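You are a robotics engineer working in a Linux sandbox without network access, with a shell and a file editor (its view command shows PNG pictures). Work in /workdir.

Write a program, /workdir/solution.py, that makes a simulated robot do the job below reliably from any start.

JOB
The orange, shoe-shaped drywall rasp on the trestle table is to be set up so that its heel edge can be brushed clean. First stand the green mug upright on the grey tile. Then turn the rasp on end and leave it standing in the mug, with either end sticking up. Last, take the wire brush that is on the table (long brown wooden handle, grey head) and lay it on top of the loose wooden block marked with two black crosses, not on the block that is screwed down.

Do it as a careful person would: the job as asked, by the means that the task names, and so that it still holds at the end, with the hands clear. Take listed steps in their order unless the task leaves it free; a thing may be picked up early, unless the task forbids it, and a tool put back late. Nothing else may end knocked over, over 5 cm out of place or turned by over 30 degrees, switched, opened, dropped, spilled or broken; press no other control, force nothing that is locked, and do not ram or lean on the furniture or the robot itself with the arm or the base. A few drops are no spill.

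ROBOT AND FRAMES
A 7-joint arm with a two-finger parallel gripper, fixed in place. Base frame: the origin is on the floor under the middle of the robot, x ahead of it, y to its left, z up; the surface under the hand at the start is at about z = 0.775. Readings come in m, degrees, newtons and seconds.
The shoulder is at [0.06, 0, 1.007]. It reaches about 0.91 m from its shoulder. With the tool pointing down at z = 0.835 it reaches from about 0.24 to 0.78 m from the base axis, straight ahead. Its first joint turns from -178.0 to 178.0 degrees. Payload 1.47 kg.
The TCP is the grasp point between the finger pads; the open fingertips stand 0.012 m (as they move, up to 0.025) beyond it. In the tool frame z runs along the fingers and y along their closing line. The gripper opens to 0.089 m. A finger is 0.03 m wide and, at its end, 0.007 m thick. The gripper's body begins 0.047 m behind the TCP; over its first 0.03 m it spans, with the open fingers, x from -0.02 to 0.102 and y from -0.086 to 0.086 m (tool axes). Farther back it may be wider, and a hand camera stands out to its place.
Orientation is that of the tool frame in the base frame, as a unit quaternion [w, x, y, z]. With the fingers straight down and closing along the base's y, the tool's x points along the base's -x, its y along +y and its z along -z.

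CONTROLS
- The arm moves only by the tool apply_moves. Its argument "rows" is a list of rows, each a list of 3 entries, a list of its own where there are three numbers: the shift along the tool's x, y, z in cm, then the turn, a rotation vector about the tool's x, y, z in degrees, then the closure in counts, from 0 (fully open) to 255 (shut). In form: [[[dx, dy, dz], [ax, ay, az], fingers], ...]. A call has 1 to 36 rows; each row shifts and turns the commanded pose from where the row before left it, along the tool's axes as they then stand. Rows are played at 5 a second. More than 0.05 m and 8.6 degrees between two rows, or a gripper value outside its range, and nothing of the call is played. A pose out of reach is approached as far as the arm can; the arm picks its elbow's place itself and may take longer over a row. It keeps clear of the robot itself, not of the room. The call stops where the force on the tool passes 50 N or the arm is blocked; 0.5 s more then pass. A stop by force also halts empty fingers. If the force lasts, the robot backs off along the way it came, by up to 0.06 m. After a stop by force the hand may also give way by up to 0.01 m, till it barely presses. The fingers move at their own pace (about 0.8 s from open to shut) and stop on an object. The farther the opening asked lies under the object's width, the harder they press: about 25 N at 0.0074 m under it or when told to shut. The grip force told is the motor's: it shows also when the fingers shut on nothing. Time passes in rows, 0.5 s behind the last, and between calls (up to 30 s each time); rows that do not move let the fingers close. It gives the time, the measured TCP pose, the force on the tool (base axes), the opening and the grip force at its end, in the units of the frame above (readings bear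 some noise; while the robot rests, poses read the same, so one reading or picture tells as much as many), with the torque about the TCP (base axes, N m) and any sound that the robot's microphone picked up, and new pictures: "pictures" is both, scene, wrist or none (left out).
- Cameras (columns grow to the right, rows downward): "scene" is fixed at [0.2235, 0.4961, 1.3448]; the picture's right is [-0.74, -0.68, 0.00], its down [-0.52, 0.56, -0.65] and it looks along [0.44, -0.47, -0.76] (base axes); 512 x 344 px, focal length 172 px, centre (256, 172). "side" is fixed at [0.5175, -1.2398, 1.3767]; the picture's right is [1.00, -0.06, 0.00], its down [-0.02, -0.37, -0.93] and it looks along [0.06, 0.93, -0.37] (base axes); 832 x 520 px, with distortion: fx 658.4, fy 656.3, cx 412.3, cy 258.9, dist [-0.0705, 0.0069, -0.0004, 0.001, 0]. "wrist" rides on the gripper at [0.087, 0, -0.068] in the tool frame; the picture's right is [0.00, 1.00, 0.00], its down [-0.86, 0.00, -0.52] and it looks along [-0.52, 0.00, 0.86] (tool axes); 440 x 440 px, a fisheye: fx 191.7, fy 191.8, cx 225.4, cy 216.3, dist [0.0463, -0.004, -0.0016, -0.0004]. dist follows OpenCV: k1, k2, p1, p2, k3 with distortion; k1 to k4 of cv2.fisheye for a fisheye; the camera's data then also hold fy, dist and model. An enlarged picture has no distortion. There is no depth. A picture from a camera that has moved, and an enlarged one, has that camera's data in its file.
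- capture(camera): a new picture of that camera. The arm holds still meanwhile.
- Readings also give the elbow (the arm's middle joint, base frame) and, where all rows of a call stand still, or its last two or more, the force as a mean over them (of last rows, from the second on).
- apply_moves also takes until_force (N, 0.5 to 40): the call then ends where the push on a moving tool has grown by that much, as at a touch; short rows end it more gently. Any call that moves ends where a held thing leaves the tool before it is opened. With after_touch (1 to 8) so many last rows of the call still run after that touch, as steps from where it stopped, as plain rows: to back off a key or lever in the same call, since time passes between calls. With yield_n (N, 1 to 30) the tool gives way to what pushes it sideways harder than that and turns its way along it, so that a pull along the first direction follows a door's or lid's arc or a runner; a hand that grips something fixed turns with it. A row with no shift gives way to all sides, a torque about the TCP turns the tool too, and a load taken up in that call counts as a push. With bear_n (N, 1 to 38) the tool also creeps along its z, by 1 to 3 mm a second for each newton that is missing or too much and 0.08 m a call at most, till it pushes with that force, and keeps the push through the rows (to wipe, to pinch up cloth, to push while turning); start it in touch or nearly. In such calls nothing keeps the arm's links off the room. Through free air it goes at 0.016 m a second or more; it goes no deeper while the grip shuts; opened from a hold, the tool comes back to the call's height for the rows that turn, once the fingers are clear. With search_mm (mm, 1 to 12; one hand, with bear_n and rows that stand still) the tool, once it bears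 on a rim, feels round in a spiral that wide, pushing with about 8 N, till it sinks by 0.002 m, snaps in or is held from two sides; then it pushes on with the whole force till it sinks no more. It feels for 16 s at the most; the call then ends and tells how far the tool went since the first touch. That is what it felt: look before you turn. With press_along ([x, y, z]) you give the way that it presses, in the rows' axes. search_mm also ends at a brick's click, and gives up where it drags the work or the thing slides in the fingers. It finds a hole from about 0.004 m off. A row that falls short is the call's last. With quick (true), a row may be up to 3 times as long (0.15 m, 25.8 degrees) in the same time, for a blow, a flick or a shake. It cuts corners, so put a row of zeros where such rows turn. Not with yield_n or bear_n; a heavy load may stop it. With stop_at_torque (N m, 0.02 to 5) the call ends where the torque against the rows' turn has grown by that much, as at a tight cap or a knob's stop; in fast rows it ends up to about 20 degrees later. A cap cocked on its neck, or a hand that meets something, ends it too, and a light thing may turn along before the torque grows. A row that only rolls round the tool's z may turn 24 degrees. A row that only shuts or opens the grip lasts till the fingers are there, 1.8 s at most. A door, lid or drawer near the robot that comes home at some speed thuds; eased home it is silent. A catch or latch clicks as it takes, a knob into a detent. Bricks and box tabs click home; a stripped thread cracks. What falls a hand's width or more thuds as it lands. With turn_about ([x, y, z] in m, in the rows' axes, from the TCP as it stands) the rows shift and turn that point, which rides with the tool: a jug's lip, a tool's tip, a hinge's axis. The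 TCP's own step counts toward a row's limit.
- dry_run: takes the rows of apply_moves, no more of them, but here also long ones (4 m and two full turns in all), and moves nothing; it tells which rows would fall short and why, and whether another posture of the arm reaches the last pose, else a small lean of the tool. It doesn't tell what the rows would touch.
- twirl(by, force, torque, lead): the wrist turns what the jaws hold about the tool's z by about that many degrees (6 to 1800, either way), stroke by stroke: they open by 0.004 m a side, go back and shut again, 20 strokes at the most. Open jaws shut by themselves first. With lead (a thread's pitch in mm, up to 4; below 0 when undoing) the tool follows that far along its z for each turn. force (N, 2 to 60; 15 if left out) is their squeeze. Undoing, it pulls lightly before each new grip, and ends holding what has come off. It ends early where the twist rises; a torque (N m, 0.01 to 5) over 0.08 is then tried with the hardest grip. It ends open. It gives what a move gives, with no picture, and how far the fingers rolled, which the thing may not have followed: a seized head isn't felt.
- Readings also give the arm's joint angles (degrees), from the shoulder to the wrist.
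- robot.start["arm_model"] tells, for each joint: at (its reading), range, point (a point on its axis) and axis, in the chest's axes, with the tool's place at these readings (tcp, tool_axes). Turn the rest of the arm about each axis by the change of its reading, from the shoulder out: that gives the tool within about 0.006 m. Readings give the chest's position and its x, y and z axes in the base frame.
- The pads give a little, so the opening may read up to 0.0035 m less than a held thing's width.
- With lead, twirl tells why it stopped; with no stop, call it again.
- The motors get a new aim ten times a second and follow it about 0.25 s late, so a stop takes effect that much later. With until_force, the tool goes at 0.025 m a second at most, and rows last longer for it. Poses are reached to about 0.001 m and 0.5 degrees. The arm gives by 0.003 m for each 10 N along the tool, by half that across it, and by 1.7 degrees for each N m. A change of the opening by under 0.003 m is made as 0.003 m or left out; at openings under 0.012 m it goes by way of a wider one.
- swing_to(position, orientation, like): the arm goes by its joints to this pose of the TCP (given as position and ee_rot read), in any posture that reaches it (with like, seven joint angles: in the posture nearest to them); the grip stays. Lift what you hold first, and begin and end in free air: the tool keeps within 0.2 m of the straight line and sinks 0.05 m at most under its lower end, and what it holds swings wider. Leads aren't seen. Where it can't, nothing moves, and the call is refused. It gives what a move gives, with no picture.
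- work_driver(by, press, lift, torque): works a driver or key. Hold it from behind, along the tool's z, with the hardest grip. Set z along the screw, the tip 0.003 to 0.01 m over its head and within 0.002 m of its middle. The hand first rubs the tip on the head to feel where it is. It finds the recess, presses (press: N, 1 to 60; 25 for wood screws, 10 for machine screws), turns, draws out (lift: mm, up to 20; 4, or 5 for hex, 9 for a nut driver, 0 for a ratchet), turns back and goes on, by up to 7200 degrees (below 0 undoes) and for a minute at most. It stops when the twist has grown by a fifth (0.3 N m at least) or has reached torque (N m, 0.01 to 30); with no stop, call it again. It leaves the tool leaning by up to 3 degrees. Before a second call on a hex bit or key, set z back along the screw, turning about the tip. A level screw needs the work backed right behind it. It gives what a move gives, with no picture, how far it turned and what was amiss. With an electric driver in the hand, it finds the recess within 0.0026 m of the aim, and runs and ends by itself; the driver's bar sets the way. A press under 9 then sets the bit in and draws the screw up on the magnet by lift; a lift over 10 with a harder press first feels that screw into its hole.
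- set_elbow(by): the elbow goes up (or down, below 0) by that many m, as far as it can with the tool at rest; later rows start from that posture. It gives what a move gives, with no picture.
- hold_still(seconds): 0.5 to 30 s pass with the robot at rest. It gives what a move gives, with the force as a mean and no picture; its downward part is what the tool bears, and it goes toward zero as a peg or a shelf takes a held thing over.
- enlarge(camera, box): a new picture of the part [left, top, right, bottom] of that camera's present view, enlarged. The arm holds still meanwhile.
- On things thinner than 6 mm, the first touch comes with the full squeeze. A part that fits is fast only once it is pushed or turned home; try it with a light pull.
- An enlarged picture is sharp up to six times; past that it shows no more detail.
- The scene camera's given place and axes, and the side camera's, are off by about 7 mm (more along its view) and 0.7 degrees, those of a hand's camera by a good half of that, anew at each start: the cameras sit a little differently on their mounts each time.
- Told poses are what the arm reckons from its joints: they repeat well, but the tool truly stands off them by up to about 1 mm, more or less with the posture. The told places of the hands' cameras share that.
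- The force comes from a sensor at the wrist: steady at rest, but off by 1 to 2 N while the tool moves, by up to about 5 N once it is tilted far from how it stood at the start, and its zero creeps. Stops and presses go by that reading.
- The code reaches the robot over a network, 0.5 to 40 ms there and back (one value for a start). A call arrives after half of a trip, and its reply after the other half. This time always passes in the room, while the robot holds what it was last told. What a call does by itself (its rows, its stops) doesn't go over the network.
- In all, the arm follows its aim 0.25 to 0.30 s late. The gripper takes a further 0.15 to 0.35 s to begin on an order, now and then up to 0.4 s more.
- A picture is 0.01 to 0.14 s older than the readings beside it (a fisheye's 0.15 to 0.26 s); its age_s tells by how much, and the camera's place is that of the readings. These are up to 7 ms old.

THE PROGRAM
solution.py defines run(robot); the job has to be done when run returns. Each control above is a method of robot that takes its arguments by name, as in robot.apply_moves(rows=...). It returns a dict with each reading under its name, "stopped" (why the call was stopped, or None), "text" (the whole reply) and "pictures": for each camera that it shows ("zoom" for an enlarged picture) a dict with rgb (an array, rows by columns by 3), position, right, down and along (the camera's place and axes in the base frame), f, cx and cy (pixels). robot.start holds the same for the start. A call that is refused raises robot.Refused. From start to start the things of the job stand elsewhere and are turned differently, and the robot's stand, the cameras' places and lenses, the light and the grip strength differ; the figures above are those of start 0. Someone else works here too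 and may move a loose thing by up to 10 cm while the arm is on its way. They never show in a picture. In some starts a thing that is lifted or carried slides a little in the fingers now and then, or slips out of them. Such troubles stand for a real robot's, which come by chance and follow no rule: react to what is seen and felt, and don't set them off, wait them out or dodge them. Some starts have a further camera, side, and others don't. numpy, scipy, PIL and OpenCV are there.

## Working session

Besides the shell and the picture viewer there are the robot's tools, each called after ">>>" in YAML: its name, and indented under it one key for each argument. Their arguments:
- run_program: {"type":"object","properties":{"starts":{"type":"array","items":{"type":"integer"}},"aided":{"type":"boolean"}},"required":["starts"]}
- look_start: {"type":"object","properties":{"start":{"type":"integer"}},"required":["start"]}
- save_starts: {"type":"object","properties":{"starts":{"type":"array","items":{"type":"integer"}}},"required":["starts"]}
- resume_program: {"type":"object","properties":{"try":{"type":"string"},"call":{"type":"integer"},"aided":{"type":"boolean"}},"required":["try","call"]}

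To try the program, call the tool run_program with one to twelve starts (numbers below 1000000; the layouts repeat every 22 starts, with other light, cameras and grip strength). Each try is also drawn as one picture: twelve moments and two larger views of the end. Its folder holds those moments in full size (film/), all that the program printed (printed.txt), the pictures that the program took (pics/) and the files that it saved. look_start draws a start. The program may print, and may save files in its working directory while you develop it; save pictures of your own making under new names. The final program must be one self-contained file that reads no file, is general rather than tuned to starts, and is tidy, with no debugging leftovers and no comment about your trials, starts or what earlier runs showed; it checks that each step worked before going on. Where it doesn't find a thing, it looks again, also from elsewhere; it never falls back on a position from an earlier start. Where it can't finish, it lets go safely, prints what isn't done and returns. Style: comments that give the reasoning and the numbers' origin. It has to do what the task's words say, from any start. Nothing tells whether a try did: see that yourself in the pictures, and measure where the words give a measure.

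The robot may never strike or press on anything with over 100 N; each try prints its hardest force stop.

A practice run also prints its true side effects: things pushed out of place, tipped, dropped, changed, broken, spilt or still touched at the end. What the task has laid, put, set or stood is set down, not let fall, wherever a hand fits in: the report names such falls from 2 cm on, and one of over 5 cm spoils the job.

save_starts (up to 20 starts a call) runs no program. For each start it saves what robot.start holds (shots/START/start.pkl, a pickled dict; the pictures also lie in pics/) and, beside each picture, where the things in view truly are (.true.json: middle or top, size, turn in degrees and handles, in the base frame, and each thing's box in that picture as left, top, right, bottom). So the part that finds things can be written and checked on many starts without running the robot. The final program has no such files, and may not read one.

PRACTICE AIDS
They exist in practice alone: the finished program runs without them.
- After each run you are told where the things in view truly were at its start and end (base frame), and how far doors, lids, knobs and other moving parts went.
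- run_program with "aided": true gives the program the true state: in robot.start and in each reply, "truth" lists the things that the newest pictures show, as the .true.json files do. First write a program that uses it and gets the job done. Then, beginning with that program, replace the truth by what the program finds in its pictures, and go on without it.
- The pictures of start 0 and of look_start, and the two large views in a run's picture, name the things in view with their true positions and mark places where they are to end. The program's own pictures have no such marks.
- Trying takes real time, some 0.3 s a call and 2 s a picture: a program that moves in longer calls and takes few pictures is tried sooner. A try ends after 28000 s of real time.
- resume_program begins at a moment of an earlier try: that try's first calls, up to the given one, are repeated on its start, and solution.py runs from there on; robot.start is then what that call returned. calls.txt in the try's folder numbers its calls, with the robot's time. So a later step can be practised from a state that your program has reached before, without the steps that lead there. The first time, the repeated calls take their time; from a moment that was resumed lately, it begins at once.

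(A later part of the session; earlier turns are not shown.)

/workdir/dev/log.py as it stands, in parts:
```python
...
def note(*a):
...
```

>>> run_program:
  starts: [224,225,226,227,228,229,230,231,232,233,234,235]

```text
start 224: the program ran to its end; ended at 355 s after 201 calls; force stops 0; side effects: none; picture: runs/034_start224/film.png
truly, at the start (base frame, m): mug middle [0.409, -0.197, 0.822], turned -79.0 degrees; floor tile middle [0.716, 0.071, 0.779], turned -17.0 degrees; drywall rasp middle [0.898, -0.035, 0.798], turned -40.0 degrees; wire brush middle [0.139, -0.491, 0.788], turned -80.0 degrees; marked block middle [0.582, -0.681, 0.794], turned -37.0 degrees; battery pack middle [0.357, -0.597, 0.861], turned -135.0 degrees; carpenter pencil middle [0.417, -0.417, 0.779], turned 45.0 degrees; pack six release button middle [0.317, -0.638, 0.86], turned to -0.0 degrees (shut 0.0, open 12.0); table charger switch middle [0.288, -0.641, 0.837], turned to -0.0 degrees (shut 0.0, open 52.0); table charger middle [0.333, -0.615, 0.803], turned -135.0 degrees; screw gun middle [0.588, -0.389, 0.809], turned 30.0 degrees; chalk line reel middle [0.507, -0.515, 0.792], turned 15.0 degrees; screw gun direction switch middle [0.584, -0.374, 0.812], slid to 0.0 (shut 0.0, open 0.008); screw gun trigger middle [0.607, -0.389, 0.809], slid to -0.0 (shut 0.0, open 0.008)
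truly, at the end (base frame, m): mug middle [0.723, 0.067, 0.831], turned -25.0 degrees; floor tile middle [0.716, 0.071, 0.779], turned -17.0 degrees; drywall rasp middle [0.707, 0.067, 0.857], turned 94.0 degrees; wire brush middle [0.582, -0.682, 0.826], turned -68.0 degrees; marked block middle [0.582, -0.681, 0.794], turned -37.0 degrees; screwdriver middle [0.972, -0.003, 0.787], turned -43.0 degrees; wire nut middle [0.626, -0.23, 0.788], turned -45.0 degrees; wire nut middle [0.675, -0.244, 0.788], turned -45.0 degrees; screw gun chuck middle [0.644, -0.295, 0.807], turned to -0.0 degrees (shut 0.0, open 360.0); seam tape roll middle [0.955, -0.148, 0.799], turned -45.0 degrees
truly, parts that move: pack six release button turns from 0 (shut) to 12 (open) degrees: -0 at the start, -0 to -0 on the way, -0 at the end; table charger switch turns from 0 (shut) to 52 (open) degrees: -0 at the start, -0 to -0 on the way, -0 at the end; screw gun direction switch slides from 0 (shut) to 8 (open) mm: 0 at the start, 0 to 0 on the way, 0 at the end; screw gun trigger slides from 0 (shut) to 8 (open) mm: -0 at the start, -0 to -0 on the way, -0 at the end; screw gun chuck turns from 0 (shut) to 360 (open) degrees: -0 at the start, -0 to -0 on the way, -0 at the end; third cleat screw slides from 0 (shut) to 16 (open) mm: -0 at the start, -0 to -0 on the way, -0 at the end; pack five release button turns from 0 (shut) to 12 (open) degrees: -0 at the start, -0 to -0 on the way, -0 at the end; first cleat screw slides from 0 (shut) to 10 (open) mm: 0 at the start, 0 to 0 on the way, 0 at the end

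start 225: the program ran to its end; ended at 277 s after 170 calls; force stops 0; side effects: none; picture: runs/034_start225/film.png
truly, at the start (base frame, m): mug middle [0.497, 0.184, 0.822], turned -177.0 degrees; floor tile middle [0.484, 0.416, 0.779], turned -173.0 degrees; drywall rasp middle [0.591, 0.603, 0.798], turned -4.0 degrees; wire brush middle [0.526, -0.278, 0.788], turned 66.0 degrees; marked block middle [0.925, -0.023, 0.794], turned -4.0 degrees; wire nut middle [0.605, 0.28, 0.788], turned 0.0 degrees
truly, at the end (base frame, m): mug middle [0.466, 0.405, 0.831], turned -158.0 degrees; floor tile middle [0.484, 0.416, 0.779], turned -173.0 degrees; drywall rasp middle [0.487, 0.405, 0.857], turned 126.0 degrees; wire brush middle [0.903, -0.02, 0.826], turned -4.0 degrees; marked block middle [0.925, -0.023, 0.794], turned -4.0 degrees; second cleat screw middle [0.65, 0.43, 0.819], slid to 0.0 (shut 0.0, open 0.01); wire nut middle [0.605, 0.28, 0.788], turned 0.0 degrees; first cleat screw middle [0.65, 0.48, 0.819], slid to 0.0 (shut 0.0, open 0.01); wire nut middle [0.65, 0.305, 0.788], turned 0.0 degrees; screw gun chuck middle [0.664, 0.246, 0.807], turned to -0.0 degrees (shut 0.0, open 360.0); screw gun direction switch middle [0.678, 0.148, 0.812], slid to 0.0 (shut 0.0, open 0.008); screw gun middle [0.691, 0.141, 0.809], turned 75.0 degrees; screw gun trigger middle [0.704, 0.154, 0.809], slid to -0.0 (shut 0.0, open 0.008); single wall box middle [0.79, 0.35, 0.81], turned 10.0 degrees; screwdriver middle [0.69, 0.685, 0.787], turned 2.0 degrees
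truly, parts that move: screw gun chuck turns from 0 (shut) to 360 (open) degrees: -0 at the start, -0 to -0 on the way, -0 at the end; third cleat screw slides from 0 (shut) to 16 (open) mm: -0 at the start, -0 to -0 on the way, -0 at the end; screw gun direction switch slides from 0 (shut) to 8 (open) mm: 0 at the start, 0 to 0 on the way, 0 at the end; screw gun trigger slides from 0 (shut) to 8 (open) mm: -0 at the start, -0 to -0 on the way, -0 at the end; table charger switch turns from 0 (shut) to 52 (open) degrees: -0 at the start, -0 to -0 on the way, -0 at the end; pack six release button turns from 0 (shut) to 12 (open) degrees: -0 at the start, -0 to -0 on the way, -0 at the end; pack five release button turns from 0 (shut) to 12 (open) degrees: -0 at the start, -0 to -0 on the way, -0 at the end; second cleat screw slides from 0 (shut) to 10 (open) mm: 0 at the start, 0 to 0 on the way, 0 at the end

start 226: the program ran to its end; ended at 334 s after 192 calls; force stops 0; side effects: none; picture: runs/034_start226/film.png
truly, at the start (base frame, m): mug middle [0.389, -0.141, 0.822], turned 2.0 degrees; floor tile middle [0.532, -0.038, 0.779], turned -151.0 degrees; drywall rasp middle [0.863, 0.007, 0.798], turned 134.0 degrees; wire brush middle [0.304, -0.27, 0.788], turned 109.0 degrees; marked block middle [0.615, -0.629, 0.794], turned -35.0 degrees; wire nut middle [0.626, -0.23, 0.788], turned -45.0 degrees
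truly, at the end (base frame, m): mug middle [0.549, -0.034, 0.831], turned 17.0 degrees; floor tile middle [0.532, -0.038, 0.779], turned -151.0 degrees; drywall rasp middle [0.531, -0.051, 0.855], turned -94.0 degrees; wire brush middle [0.619, -0.628, 0.826], turned 146.0 degrees; marked block middle [0.615, -0.629, 0.794], turned -35.0 degrees; wire nut middle [0.626, -0.23, 0.788], turned -45.0 degrees; third cleat screw middle [0.728, -0.191, 0.808], slid to -0.0 (shut 0.0, open 0.016); second cleat screw middle [0.764, -0.155, 0.819], slid to 0.0 (shut 0.0, open 0.01); wire nut middle [0.675, -0.244, 0.788], turned -45.0 degrees; screw gun chuck middle [0.644, -0.295, 0.807], turned to -0.0 degrees (shut 0.0, open 360.0); first cleat screw middle [0.799, -0.12, 0.819], slid to 0.0 (shut 0.0, open 0.01); screw gun middle [0.588, -0.389, 0.809], turned 30.0 degrees; screw gun direction switch middle [0.584, -0.374, 0.812], slid to 0.0 (shut 0.0, open 0.008); screw gun trigger middle [0.607, -0.389, 0.809], slid to -0.0 (shut 0.0, open 0.008)
truly, parts that move: pack six release button turns from 0 (shut) to 12 (open) degrees: -0 at the start, -0 to -0 on the way, -0 at the end; table charger switch turns from 0 (shut) to 52 (open) degrees: -0 at the start, -0 to -0 on the way, -0 at the end; screw gun direction switch slides from 0 (shut) to 8 (open) mm: 0 at the start, 0 to 0 on the way, 0 at the end; screw gun trigger slides from 0 (shut) to 8 (open) mm: -0 at the start, -0 to -0 on the way, -0 at the end; screw gun chuck turns from 0 (shut) to 360 (open) degrees: -0 at the start, -0 to -0 on the way, -0 at the end; third cleat screw slides from 0 (shut) to 16 (open) mm: -0 at the start, -0 to -0 on the way, -0 at the end; pack five release button turns from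 0 (shut) to 12 (open) degrees: -0 at the start, -0 to -0 on the way, -0 at the end; first cleat screw slides from 0 (shut) to 10 (open) mm: 0 at the start, 0 to 0 on the way, 0 at the end
Trying again: the brush is no longer where it was.

start 227: the program ran to its end; ended at 360 s after 215 calls; force stops 0; side effects: none; picture: runs/034_start227/film.png
truly, at the start (base frame, m): mug middle [0.395, 0.204, 0.822], turned -124.0 degrees; floor tile middle [0.415, 0.545, 0.779], turned 91.0 degrees; drywall rasp middle [0.635, 0.582, 0.798], turned -177.0 degrees; wire brush middle [0.425, 0.061, 0.788], turned -171.0 degrees; marked block middle [0.941, -0.031, 0.794], turned 171.0 degrees
truly, at the end (base frame, m): mug middle [0.411, 0.528, 0.831], turned -109.0 degrees; floor tile middle [0.415, 0.545, 0.779], turned 91.0 degrees; drywall rasp middle [0.423, 0.535, 0.855], turned -56.0 degrees; wire brush middle [0.922, -0.025, 0.826], turned -150.0 degrees; marked block middle [0.941, -0.031, 0.794], turned 171.0 degrees; first cleat screw middle [0.65, 0.48, 0.819], slid to 0.0 (shut 0.0, open 0.01); wire nut middle [0.605, 0.28, 0.788], turned 0.0 degrees; screwdriver middle [0.69, 0.685, 0.787], turned 2.0 degrees; wire nut middle [0.65, 0.305, 0.788], turned 0.0 degrees; screw gun chuck middle [0.664, 0.246, 0.807], turned to -0.0 degrees (shut 0.0, open 360.0)
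truly, parts that move: screw gun chuck turns from 0 (shut) to 360 (open) degrees: -0 at the start, -0 to -0 on the way, -0 at the end; third cleat screw slides from 0 (shut) to 16 (open) mm: -0 at the start, -0 to -0 on the way, -0 at the end; screw gun direction switch slides from 0 (shut) to 8 (open) mm: 0 at the start, 0 to 0 on the way, 0 at the end; screw gun trigger slides from 0 (shut) to 8 (open) mm: -0 at the start, -0 to -0 on the way, -0 at the end; pack six release button turns from 0 (shut) to 12 (open) degrees: -0 at the start, -0 to -0 on the way, -0 at the end; table charger switch turns from 0 (shut) to 52 (open) degrees: -0 at the start, -0 to -0 on the way, -0 at the end; pack five release button turns from 0 (shut) to 12 (open) degrees: -0 at the start, -0 to -0 on the way, -0 at the end; first cleat screw slides from 0 (shut) to 10 (open) mm: 0 at the start, 0 to 0 on the way, 0 at the end
Trying again: the mug is no longer where it was.
Trying again: the rasp slipped out of the fingers.

start 228: the program ran to its end; ended at 288 s after 164 calls; force stops 0; side effects: none; picture: runs/034_start228/film.png
truly, at the start (base frame, m): mug middle [0.41, 0.268, 0.822], turned -72.0 degrees; floor tile middle [0.433, 0.506, 0.779], turned -32.0 degrees; drywall rasp middle [0.618, 0.596, 0.798], turned -143.0 degrees; wire brush middle [0.442, -0.028, 0.788], turned -118.0 degrees; marked block middle [0.882, -0.063, 0.794], turned -11.0 degrees; battery pack middle [0.675, -0.17, 0.861], turned -90.0 degrees; pack six release button middle [0.675, -0.227, 0.86], turned to -0.0 degrees (shut 0.0, open 12.0); table charger switch middle [0.657, -0.25, 0.837], turned to -0.0 degrees (shut 0.0, open 52.0); carpenter pencil middle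 [0.59, 0.0, 0.779], turned 90.0 degrees
truly, at the end (base frame, m): mug middle [0.421, 0.482, 0.831], turned -87.0 degrees; floor tile middle [0.433, 0.506, 0.779], turned -32.0 degrees; drywall rasp middle [0.429, 0.492, 0.855], turned -44.0 degrees; wire brush middle [0.886, -0.059, 0.826], turned -170.0 degrees; marked block middle [0.882, -0.063, 0.794], turned -11.0 degrees; second cleat screw middle [0.65, 0.43, 0.819], slid to 0.0 (shut 0.0, open 0.01); first cleat screw middle [0.65, 0.48, 0.819], slid to 0.0 (shut 0.0, open 0.01); wire nut middle [0.605, 0.28, 0.788], turned 0.0 degrees; wire nut middle [0.65, 0.305, 0.788], turned 0.0 degrees; screw gun chuck middle [0.664, 0.246, 0.807], turned to -0.0 degrees (shut 0.0, open 360.0); screwdriver middle [0.69, 0.685, 0.787], turned 2.0 degrees
truly, parts that move: pack six release button turns from 0 (shut) to 12 (open) degrees: -0 at the start, -0 to -0 on the way, -0 at the end; table charger switch turns from 0 (shut) to 52 (open) degrees: -0 at the start, -0 to -0 on the way, -0 at the end; screw gun direction switch slides from 0 (shut) to 8 (open) mm: 0 at the start, 0 to 0 on the way, 0 at the end; screw gun trigger slides from 0 (shut) to 8 (open) mm: -0 at the start, -0 to -0 on the way, -0 at the end; screw gun chuck turns from 0 (shut) to 360 (open) degrees: -0 at the start, -0 to -0 on the way, -0 at the end; third cleat screw slides from 0 (shut) to 16 (open) mm: -0 at the start, -0 to -0 on the way, -0 at the end; pack five release button turns from 0 (shut) to 12 (open) degrees: -0 at the start, -0 to -0 on the way, -0 at the end; first cleat screw slides from 0 (shut) to 10 (open) mm: 0 at the start, 0 to 0 on the way, 0 at the end

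start 229: the program ran to its end; ended at 350 s after 201 calls; force stops 0; side effects: none; picture: runs/034_start229/film.png
truly, at the start (base frame, m): mug middle [0.415, -0.311, 0.822], turned 50.0 degrees; floor tile middle [0.672, 0.132, 0.779], turned 56.0 degrees; drywall rasp middle [0.824, -0.01, 0.798], turned -41.0 degrees; wire brush middle [0.151, -0.401, 0.788], turned -170.0 degrees; marked block middle [0.615, -0.629, 0.794], turned -35.0 degrees; wire nut middle [0.626, -0.23, 0.788], turned -45.0 degrees
truly, at the end (base frame, m): mug middle [0.651, 0.151, 0.831], turned 139.0 degrees; floor tile middle [0.672, 0.132, 0.779], turned 56.0 degrees; drywall rasp middle [0.664, 0.131, 0.857], turned 93.0 degrees; wire brush middle [0.631, -0.636, 0.826], turned 146.0 degrees; marked block middle [0.615, -0.629, 0.794], turned -35.0 degrees; first cleat screw middle [0.799, -0.12, 0.819], slid to 0.0 (shut 0.0, open 0.01); screwdriver middle [0.972, -0.003, 0.787], turned -43.0 degrees; wire nut middle [0.626, -0.23, 0.788], turned -45.0 degrees
truly, parts that move: pack six release button turns from 0 (shut) to 12 (open) degrees: -0 at the start, -0 to -0 on the way, -0 at the end; table charger switch turns from 0 (shut) to 52 (open) degrees: -0 at the start, -0 to -0 on the way, -0 at the end; screw gun direction switch slides from 0 (shut) to 8 (open) mm: 0 at the start, 0 to 0 on the way, 0 at the end; screw gun trigger slides from 0 (shut) to 8 (open) mm: -0 at the start, -0 to -0 on the way, -0 at the end; screw gun chuck turns from 0 (shut) to 360 (open) degrees: -0 at the start, -0 to -0 on the way, -0 at the end; third cleat screw slides from 0 (shut) to 16 (open) mm: -0 at the start, -0 to -0 on the way, -0 at the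 end; pack five release button turns from 0 (shut) to 12 (open) degrees: -0 at the start, -0 to -0 on the way, -0 at the end; first cleat screw slides from 0 (shut) to 10 (open) mm: 0 at the start, 0 to 0 on the way, 0 at the end
Trying again: the rasp slipped out of the fingers.

start 230: the program ran to its end; ended at 297 s after 177 calls; force stops 0; side effects: none; picture: runs/034_start230/film.png
truly, at the start (base frame, m): mug middle [0.422, -0.13, 0.822], turned -92.0 degrees; floor tile middle [0.546, 0.004, 0.779], turned -43.0 degrees; drywall rasp middle [0.838, -0.029, 0.798], turned -34.0 degrees; wire brush middle [0.163, -0.501, 0.788], turned 87.0 degrees; marked block middle [0.606, -0.661, 0.794], turned 142.0 degrees
truly, at the end (base frame, m): mug middle [0.564, 0.002, 0.831], turned -11.0 degrees; floor tile middle [0.546, 0.004, 0.779], turned -43.0 degrees; drywall rasp middle [0.542, -0.005, 0.861], turned 81.0 degrees; wire brush middle [0.61, -0.659, 0.826], turned 122.0 degrees; marked block middle [0.606, -0.661, 0.794], turned 142.0 degrees; wire nut middle [0.626, -0.23, 0.788], turned -45.0 degrees; second cleat screw middle [0.764, -0.155, 0.819], slid to 0.0 (shut 0.0, open 0.01); wire nut middle [0.675, -0.244, 0.788], turned -45.0 degrees; first cleat screw middle [0.799, -0.12, 0.819], slid to 0.0 (shut 0.0, open 0.01); screw gun chuck middle [0.644, -0.295, 0.807], turned to -0.0 degrees (shut 0.0, open 360.0)
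truly, parts that move: screw gun chuck turns from 0 (shut) to 360 (open) degrees: -0 at the start, -0 to -0 on the way, -0 at the end; third cleat screw slides from 0 (shut) to 16 (open) mm: -0 at the start, -0 to -0 on the way, -0 at the end; screw gun direction switch slides from 0 (shut) to 8 (open) mm: 0 at the start, 0 to 0 on the way, 0 at the end; screw gun trigger slides from 0 (shut) to 8 (open) mm: -0 at the start, -0 to -0 on the way, -0 at the end; table charger switch turns from 0 (shut) to 52 (open) degrees: -0 at the start, -0 to -0 on the way, -0 at the end; pack six release button turns from 0 (shut) to 12 (open) degrees: -0 at the start, -0 to -0 on the way, -0 at the end; second cleat screw slides from 0 (shut) to 10 (open) mm: 0 at the start, 0 to 0 on the way, 0 at the end; first cleat screw slides from 0 (shut) to 10 (open) mm: 0 at the start, 0 to 0 on the way, 0 at the end
Trying again: the mug slipped out of the fingers.

start 231: the program ran to its end; ended at 326 s after 191 calls; force stops 0; side effects: none; picture: runs/034_start231/film.png
truly, at the start (base frame, m): mug middle [0.311, -0.245, 0.822], turned 71.0 degrees; floor tile middle [0.556, -0.136, 0.779], turned 140.0 degrees; drywall rasp middle [0.898, -0.035, 0.798], turned -40.0 degrees; wire brush middle [0.187, -0.437, 0.788], turned -160.0 degrees; marked block middle [0.615, -0.629, 0.794], turned -35.0 degrees; screw gun middle [0.588, -0.389, 0.809], turned 30.0 degrees; screw gun direction switch middle [0.584, -0.375, 0.812], slid to 0.0 (shut 0.0, open 0.008); screw gun chuck middle [0.643, -0.295, 0.807], turned to -0.0 degrees (shut 0.0, open 360.0); wire nut middle [0.626, -0.23, 0.788], turned -45.0 degrees; screw gun trigger middle [0.607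, -0.389, 0.809], slid to -0.0 (shut 0.0, open 0.008); carpenter pencil middle [0.417, -0.417, 0.779], turned 45.0 degrees
truly, at the end (base frame, m): mug middle [0.544, -0.123, 0.831], turned 135.0 degrees; floor tile middle [0.556, -0.136, 0.779], turned 140.0 degrees; drywall rasp middle [0.555, -0.144, 0.857], turned 78.0 degrees; wire brush middle [0.619, -0.63, 0.826], turned 156.0 degrees; marked block middle [0.615, -0.629, 0.794], turned -35.0 degrees; wire nut middle [0.626, -0.23, 0.788], turned -45.0 degrees; screw gun chuck middle [0.643, -0.295, 0.807], turned to -0.0 degrees (shut 0.0, open 360.0); wire nut middle [0.675, -0.244, 0.788], turned -45.0 degrees; second cleat screw middle [0.764, -0.156, 0.819], slid to 0.0 (shut 0.0, open 0.01); screw gun direction switch middle [0.584, -0.375, 0.812], slid to 0.0 (shut 0.0, open 0.008); screw gun middle [0.588, -0.389, 0.809], turned 30.0 degrees; screw gun trigger middle [0.607, -0.389, 0.809], slid to -0.0 (shut 0.0, open 0.008); first cleat screw middle [0.799, -0.12, 0.819], slid to 0.0 (shut 0.0, open 0.01); carpenter pencil middle [0.417, -0.417, 0.779], turned 45.0 degrees; single wall box middle [0.806, -0.311, 0.81], turned -35.0 degrees
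truly, parts that move: screw gun direction switch slides from 0 (shut) to 8 (open) mm: 0 at the start, 0 to 0 on the way, 0 at the end; screw gun chuck turns from 0 (shut) to 360 (open) degrees: -0 at the start, -0 to -0 on the way, -0 at the end; screw gun trigger slides from 0 (shut) to 8 (open) mm: -0 at the start, -0 to -0 on the way, -0 at the end; pack six release button turns from 0 (shut) to 12 (open) degrees: -0 at the start, -0 to -0 on the way, -0 at the end; table charger switch turns from 0 (shut) to 52 (open) degrees: -0 at the start, -0 to -0 on the way, -0 at the end; third cleat screw slides from 0 (shut) to 16 (open) mm: -0 at the start, -0 to -0 on the way, -0 at the end; pack five release button turns from 0 (shut) to 12 (open) degrees: -0 at the start, -0 to -0 on the way, -0 at the end; second cleat screw slides from 0 (shut) to 10 (open) mm: 0 at the start, 0 to 0 on the way, 0 at the end
Trying again: the mug is no longer where it was.

start 232: the program ran to its end; ended at 349 s after 208 calls; force stops 0; side effects: none; picture: runs/034_start232/film.png
truly, at the start (base frame, m): mug middle [0.492, 0.146, 0.822], turned 71.0 degrees; floor tile middle [0.393, 0.539, 0.779], turned 1.0 degrees; drywall rasp middle [0.607, 0.601, 0.798], turned 32.0 degrees; wire brush middle [0.438, -0.11, 0.788], turned 140.0 degrees; marked block middle [0.88, -0.01, 0.794], turned 10.0 degrees; carpenter pencil middle [0.59, 0.0, 0.779], turned 90.0 degrees; screw gun middle [0.691, 0.141, 0.809], turned 75.0 degrees; screw gun direction switch middle [0.678, 0.148, 0.812], slid to 0.0 (shut 0.0, open 0.008); wire nut middle [0.605, 0.28, 0.788], turned 0.0 degrees; screw gun chuck middle [0.664, 0.246, 0.807], turned to -0.0 degrees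 (shut 0.0, open 360.0); screw gun trigger middle [0.704, 0.154, 0.809], slid to -0.0 (shut 0.0, open 0.008)
truly, at the end (base frame, m): mug middle [0.392, 0.558, 0.831], turned 100.0 degrees; floor tile middle [0.393, 0.539, 0.779], turned 1.0 degrees; drywall rasp middle [0.4, 0.535, 0.857], turned 133.0 degrees; wire brush middle [0.906, -0.002, 0.826], turned -170.0 degrees; marked block middle [0.88, -0.01, 0.794], turned 10.0 degrees; first cleat screw middle [0.65, 0.48, 0.819], slid to 0.0 (shut 0.0, open 0.01); wire nut middle [0.605, 0.28, 0.788], turned 0.0 degrees; screwdriver middle [0.69, 0.685, 0.787], turned 2.0 degrees; wire nut middle [0.65, 0.305, 0.788], turned 0.0 degrees
truly, parts that move: screw gun direction switch slides from 0 (shut) to 8 (open) mm: 0 at the start, 0 to 0 on the way, 0 at the end; screw gun chuck turns from 0 (shut) to 360 (open) degrees: -0 at the start, -0 to -0 on the way, -0 at the end; screw gun trigger slides from 0 (shut) to 8 (open) mm: -0 at the start, -0 to -0 on the way, -0 at the end; third cleat screw slides from 0 (shut) to 16 (open) mm: -0 at the start, -0 to -0 on the way, -0 at the end; pack six release button turns from 0 (shut) to 12 (open) degrees: -0 at the start, -0 to -0 on the way, -0 at the end; table charger switch turns from 0 (shut) to 52 (open) degrees: -0 at the start, -0 to -0 on the way, -0 at the end; pack five release button turns from 0 (shut) to 12 (open) degrees: -0 at the start, -0 to -0 on the way, -0 at the end; first cleat screw slides from 0 (shut) to 10 (open) mm: 0 at the start, 0 to 0 on the way, 0 at the end
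Trying again: the mug is no longer where it was.
Trying again: the rasp slipped out of the fingers.

start 233: the program ran to its end; ended at 299 s after 176 calls; force stops 0; side effects: none; picture: runs/034_start233/film.png
truly, at the start (base frame, m): mug middle [0.35, -0.174, 0.822], turned -169.0 degrees; floor tile middle [0.648, 0.091, 0.779], turned 47.0 degrees; drywall rasp middle [0.845, -0.003, 0.798], turned 154.0 degrees; wire brush middle [0.204, -0.4, 0.788], turned 77.0 degrees; marked block middle [0.56, -0.681, 0.794], turned 133.0 degrees
truly, at the end (base frame, m): mug middle [0.633, 0.079, 0.831], turned -140.0 degrees; floor tile middle [0.648, 0.091, 0.779], turned 47.0 degrees; drywall rasp middle [0.646, 0.079, 0.855], turned -91.0 degrees; wire brush middle [0.56, -0.684, 0.826], turned 131.0 degrees; marked block middle [0.56, -0.681, 0.794], turned 133.0 degrees; first cleat screw middle [0.799, -0.12, 0.819], slid to 0.0 (shut 0.0, open 0.01); wire nut middle [0.626, -0.23, 0.788], turned -45.0 degrees; wire nut middle [0.675, -0.244, 0.788], turned -45.0 degrees; screwdriver middle [0.972, -0.003, 0.787], turned -43.0 degrees; screw gun chuck middle [0.644, -0.295, 0.807], turned to -0.0 degrees (shut 0.0, open 360.0)
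truly, parts that move: screw gun chuck turns from 0 (shut) to 360 (open) degrees: -0 at the start, -0 to -0 on the way, -0 at the end; third cleat screw slides from 0 (shut) to 16 (open) mm: -0 at the start, -0 to -0 on the way, -0 at the end; screw gun direction switch slides from 0 (shut) to 8 (open) mm: 0 at the start, 0 to 0 on the way, 0 at the end; screw gun trigger slides from 0 (shut) to 8 (open) mm: -0 at the start, -0 to -0 on the way, -0 at the end; table charger switch turns from 0 (shut) to 52 (open) degrees: -0 at the start, -0 to -0 on the way, -0 at the end; pack six release button turns from 0 (shut) to 12 (open) degrees: -0 at the start, -0 to -0 on the way, -0 at the end; pack five release button turns from 0 (shut) to 12 (open) degrees: -0 at the start, -0 to -0 on the way, -0 at the end; second cleat screw slides from 0 (shut) to 10 (open) mm: 0 at the start, 0 to 0 on the way, 0 at the end

start 234: the program ran to its end; ended at 368 s after 204 calls; force stops 0; side effects: none; picture: runs/034_start234/film.png
truly, at the start (base frame, m): mug middle [0.334, -0.263, 0.822], turned 119.0 degrees; floor tile middle [0.652, -0.059, 0.779], turned -145.0 degrees; drywall rasp middle [0.898, -0.035, 0.798], turned -40.0 degrees; wire brush middle [0.145, -0.36, 0.788], turned 29.0 degrees; marked block middle [0.615, -0.629, 0.794], turned -35.0 degrees
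truly, at the end (base frame, m): mug middle [0.637, -0.054, 0.831], turned 159.0 degrees; floor tile middle [0.652, -0.059, 0.779], turned -145.0 degrees; drywall rasp middle [0.652, -0.069, 0.857], turned 82.0 degrees; wire brush middle [0.6, -0.639, 0.826], turned 165.0 degrees; marked block middle [0.615, -0.629, 0.794], turned -35.0 degrees; second cleat screw middle [0.764, -0.155, 0.819], slid to 0.0 (shut 0.0, open 0.01); wire nut middle [0.626, -0.23, 0.788], turned -45.0 degrees; first cleat screw middle [0.799, -0.12, 0.819], slid to 0.0 (shut 0.0, open 0.01); wire nut middle [0.675, -0.244, 0.788], turned -45.0 degrees; screw gun chuck middle [0.644, -0.295, 0.807], turned to -0.0 degrees (shut 0.0, open 360.0); screw gun direction switch middle [0.584, -0.374, 0.812], slid to 0.0 (shut 0.0, open 0.008); screw gun middle [0.588, -0.389, 0.809], turned 30.0 degrees; screw gun trigger middle [0.607, -0.389, 0.809], slid to -0.0 (shut 0.0, open 0.008); single wall box middle [0.806, -0.311, 0.81], turned -35.0 degrees; screwdriver middle [0.972, -0.003, 0.787], turned -43.0 degrees; seam tape roll middle [0.955, -0.148, 0.799], turned -45.0 degrees
truly, parts that move: pack six release button turns from 0 (shut) to 12 (open) degrees: -0 at the start, -0 to -0 on the way, -0 at the end; table charger switch turns from 0 (shut) to 52 (open) degrees: -0 at the start, -0 to -0 on the way, -0 at the end; screw gun direction switch slides from 0 (shut) to 8 (open) mm: 0 at the start, 0 to 0 on the way, 0 at the end; screw gun trigger slides from 0 (shut) to 8 (open) mm: -0 at the start, -0 to -0 on the way, -0 at the end; screw gun chuck turns from 0 (shut) to 360 (open) degrees: -0 at the start, -0 to -0 on the way, -0 at the end; third cleat screw slides from 0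 (shut) to 16 (open) mm: -0 at the start, -0 to -0 on the way, -0 at the end; pack five release button turns from 0 (shut) to 12 (open) degrees: -0 at the start, -0 to -0 on the way, -0 at the end; first cleat screw slides from 0 (shut) to 10 (open) mm: 0 at the start, 0 to 0 on the way, 0 at the end
Trying again: the brush slipped out of the fingers.

start 235: the program ran to its end; ended at 319 s after 183 calls; force stops 0; side effects: none; picture: runs/034_start235/film.png
truly, at the start (base frame, m): mug middle [0.333, -0.342, 0.822], turned 145.0 degrees; floor tile middle [0.531, -0.094, 0.779], turned -116.0 degrees; drywall rasp middle [0.848, 0.034, 0.798], turned 131.0 degrees; wire brush middle [0.156, -0.484, 0.788], turned -148.0 degrees; marked block middle [0.615, -0.629, 0.794], turned -35.0 degrees; pack six release button middle [0.317, -0.638, 0.86], turned to -0.0 degrees (shut 0.0, open 12.0); battery pack middle [0.357, -0.597, 0.861], turned -135.0 degrees; table charger switch middle [0.288, -0.641, 0.837], turned to -0.0 degrees (shut 0.0, open 52.0); table charger middle [0.333, -0.615, 0.803], turned -135.0 degrees; carpenter pencil middle [0.417, -0.417, 0.779], turned 45.0 degrees
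truly, at the end (base frame, m): mug middle [0.513, -0.095, 0.831], turned 180.0 degrees; floor tile middle [0.531, -0.094, 0.779], turned -116.0 degrees; drywall rasp middle [0.526, -0.106, 0.855], turned -113.0 degrees; wire brush middle [0.63, -0.638, 0.826], turned 145.0 degrees; marked block middle [0.615, -0.629, 0.794], turned -35.0 degrees; wire nut middle [0.626, -0.23, 0.788], turned -45.0 degrees; screw gun chuck middle [0.644, -0.295, 0.807], turned to -0.0 degrees (shut 0.0, open 360.0); wire nut middle [0.675, -0.244, 0.788], turned -45.0 degrees; third cleat screw middle [0.728, -0.191, 0.808], slid to -0.0 (shut 0.0, open 0.016); second cleat screw middle [0.764, -0.155, 0.819], slid to 0.0 (shut 0.0, open 0.01); screw gun middle [0.588, -0.389, 0.809], turned 30.0 degrees; screw gun direction switch middle [0.584, -0.374, 0.812], slid to 0.0 (shut 0.0, open 0.008); first cleat screw middle [0.799, -0.12, 0.819], slid to 0.0 (shut 0.0, open 0.01); screw gun trigger middle [0.607, -0.389, 0.809], slid to -0.0 (shut 0.0, open 0.008); carpenter pencil middle [0.417, -0.417, 0.779], turned 45.0 degrees
truly, parts that move: pack six release button turns from 0 (shut) to 12 (open) degrees: -0 at the start, -0 to -0 on the way, -0 at the end; table charger switch turns from 0 (shut) to 52 (open) degrees: -0 at the start, -0 to -0 on the way, -0 at the end; screw gun direction switch slides from 0 (shut) to 8 (open) mm: 0 at the start, 0 to 0 on the way, 0 at the end; screw gun trigger slides from 0 (shut) to 8 (open) mm: -0 at the start, -0 to -0 on the way, -0 at the end; screw gun chuck turns from 0 (shut) to 360 (open) degrees: -0 at the start, -0 to -0 on the way, -0 at the end; first cleat screw slides from 0 (shut) to 10 (open) mm: 0 at the start, 0 to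 0 on the way, 0 at the end; second cleat screw slides from 0 (shut) to 10 (open) mm: 0 at the start, 0 to 0 on the way, 0 at the end; pack five release button turns from 0 (shut) to 12 (open) degrees: -0 at the start, -0 to -0 on the way, -0 at the end
```

```bash
cd /workdir && md5sum solution.py keep_034.py runs/034_start235/solution.py && grep -c "note(\|truth" solution.py; for s in $(seq 224 235); do echo "$s: $(tr '\n' ' ' < runs/034_start$s/printed.txt)"; done; python3 - <<'E'
import glob,cv2,numpy as np
def g(f,l):
    im=cv2.imread(f); im=np.uint8(255*(im/255)**0.75)[20:320,70:370].copy(); cv2.putText(im,l,(5,22),0,0.7,(0,255,255),2); return cv2.resize(im,(250,250))
ims=[]
for s in range(224,236):
    fs=sorted(glob.glob(f'runs/034_start{s}/pics/*_wrist.png'))
    ims+= [g(fs[-3],str(s)),g(fs[-1],str(s))]
cv2.imwrite('v/a.png',np.vstack([np.hstack(ims[i:i+6]) for i in range(0,24,6)]))
E
```

```text
d9a68c467744699884a6fc0ca39d7d58  solution.py
d9a68c467744699884a6fc0ca39d7d58  keep_034.py
d9a68c467744699884a6fc0ca39d7d58  runs/034_start235/solution.py
0
224: 
225: 
226: Trying again: the brush is no longer where it was. 
227: Trying again: the mug is no longer where it was. Trying again: the rasp slipped out of the fingers. 
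228: 
229: Trying again: the rasp slipped out of the fingers. 
230: Trying again: the mug slipped out of the fingers. 
231: Trying again: the mug is no longer where it was. 
232: Trying again: the mug is no longer where it was. Trying again: the rasp slipped out of the fingers. 
233: 
234: Trying again: the brush slipped out of the fingers. 
235: 
```

View /workdir/v/a.png

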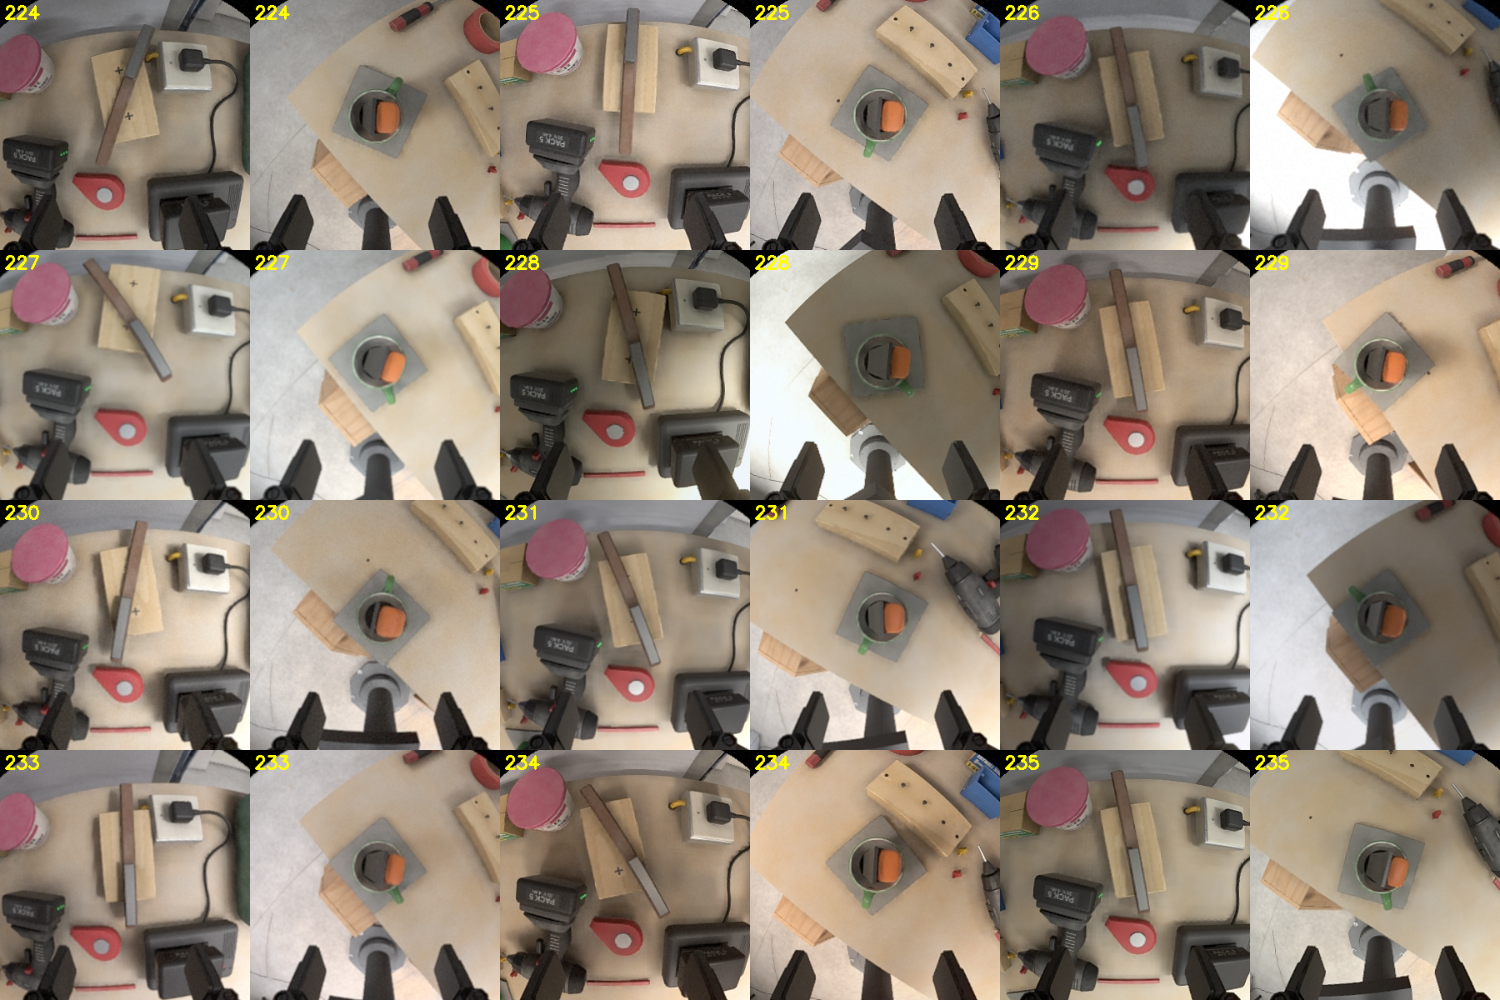

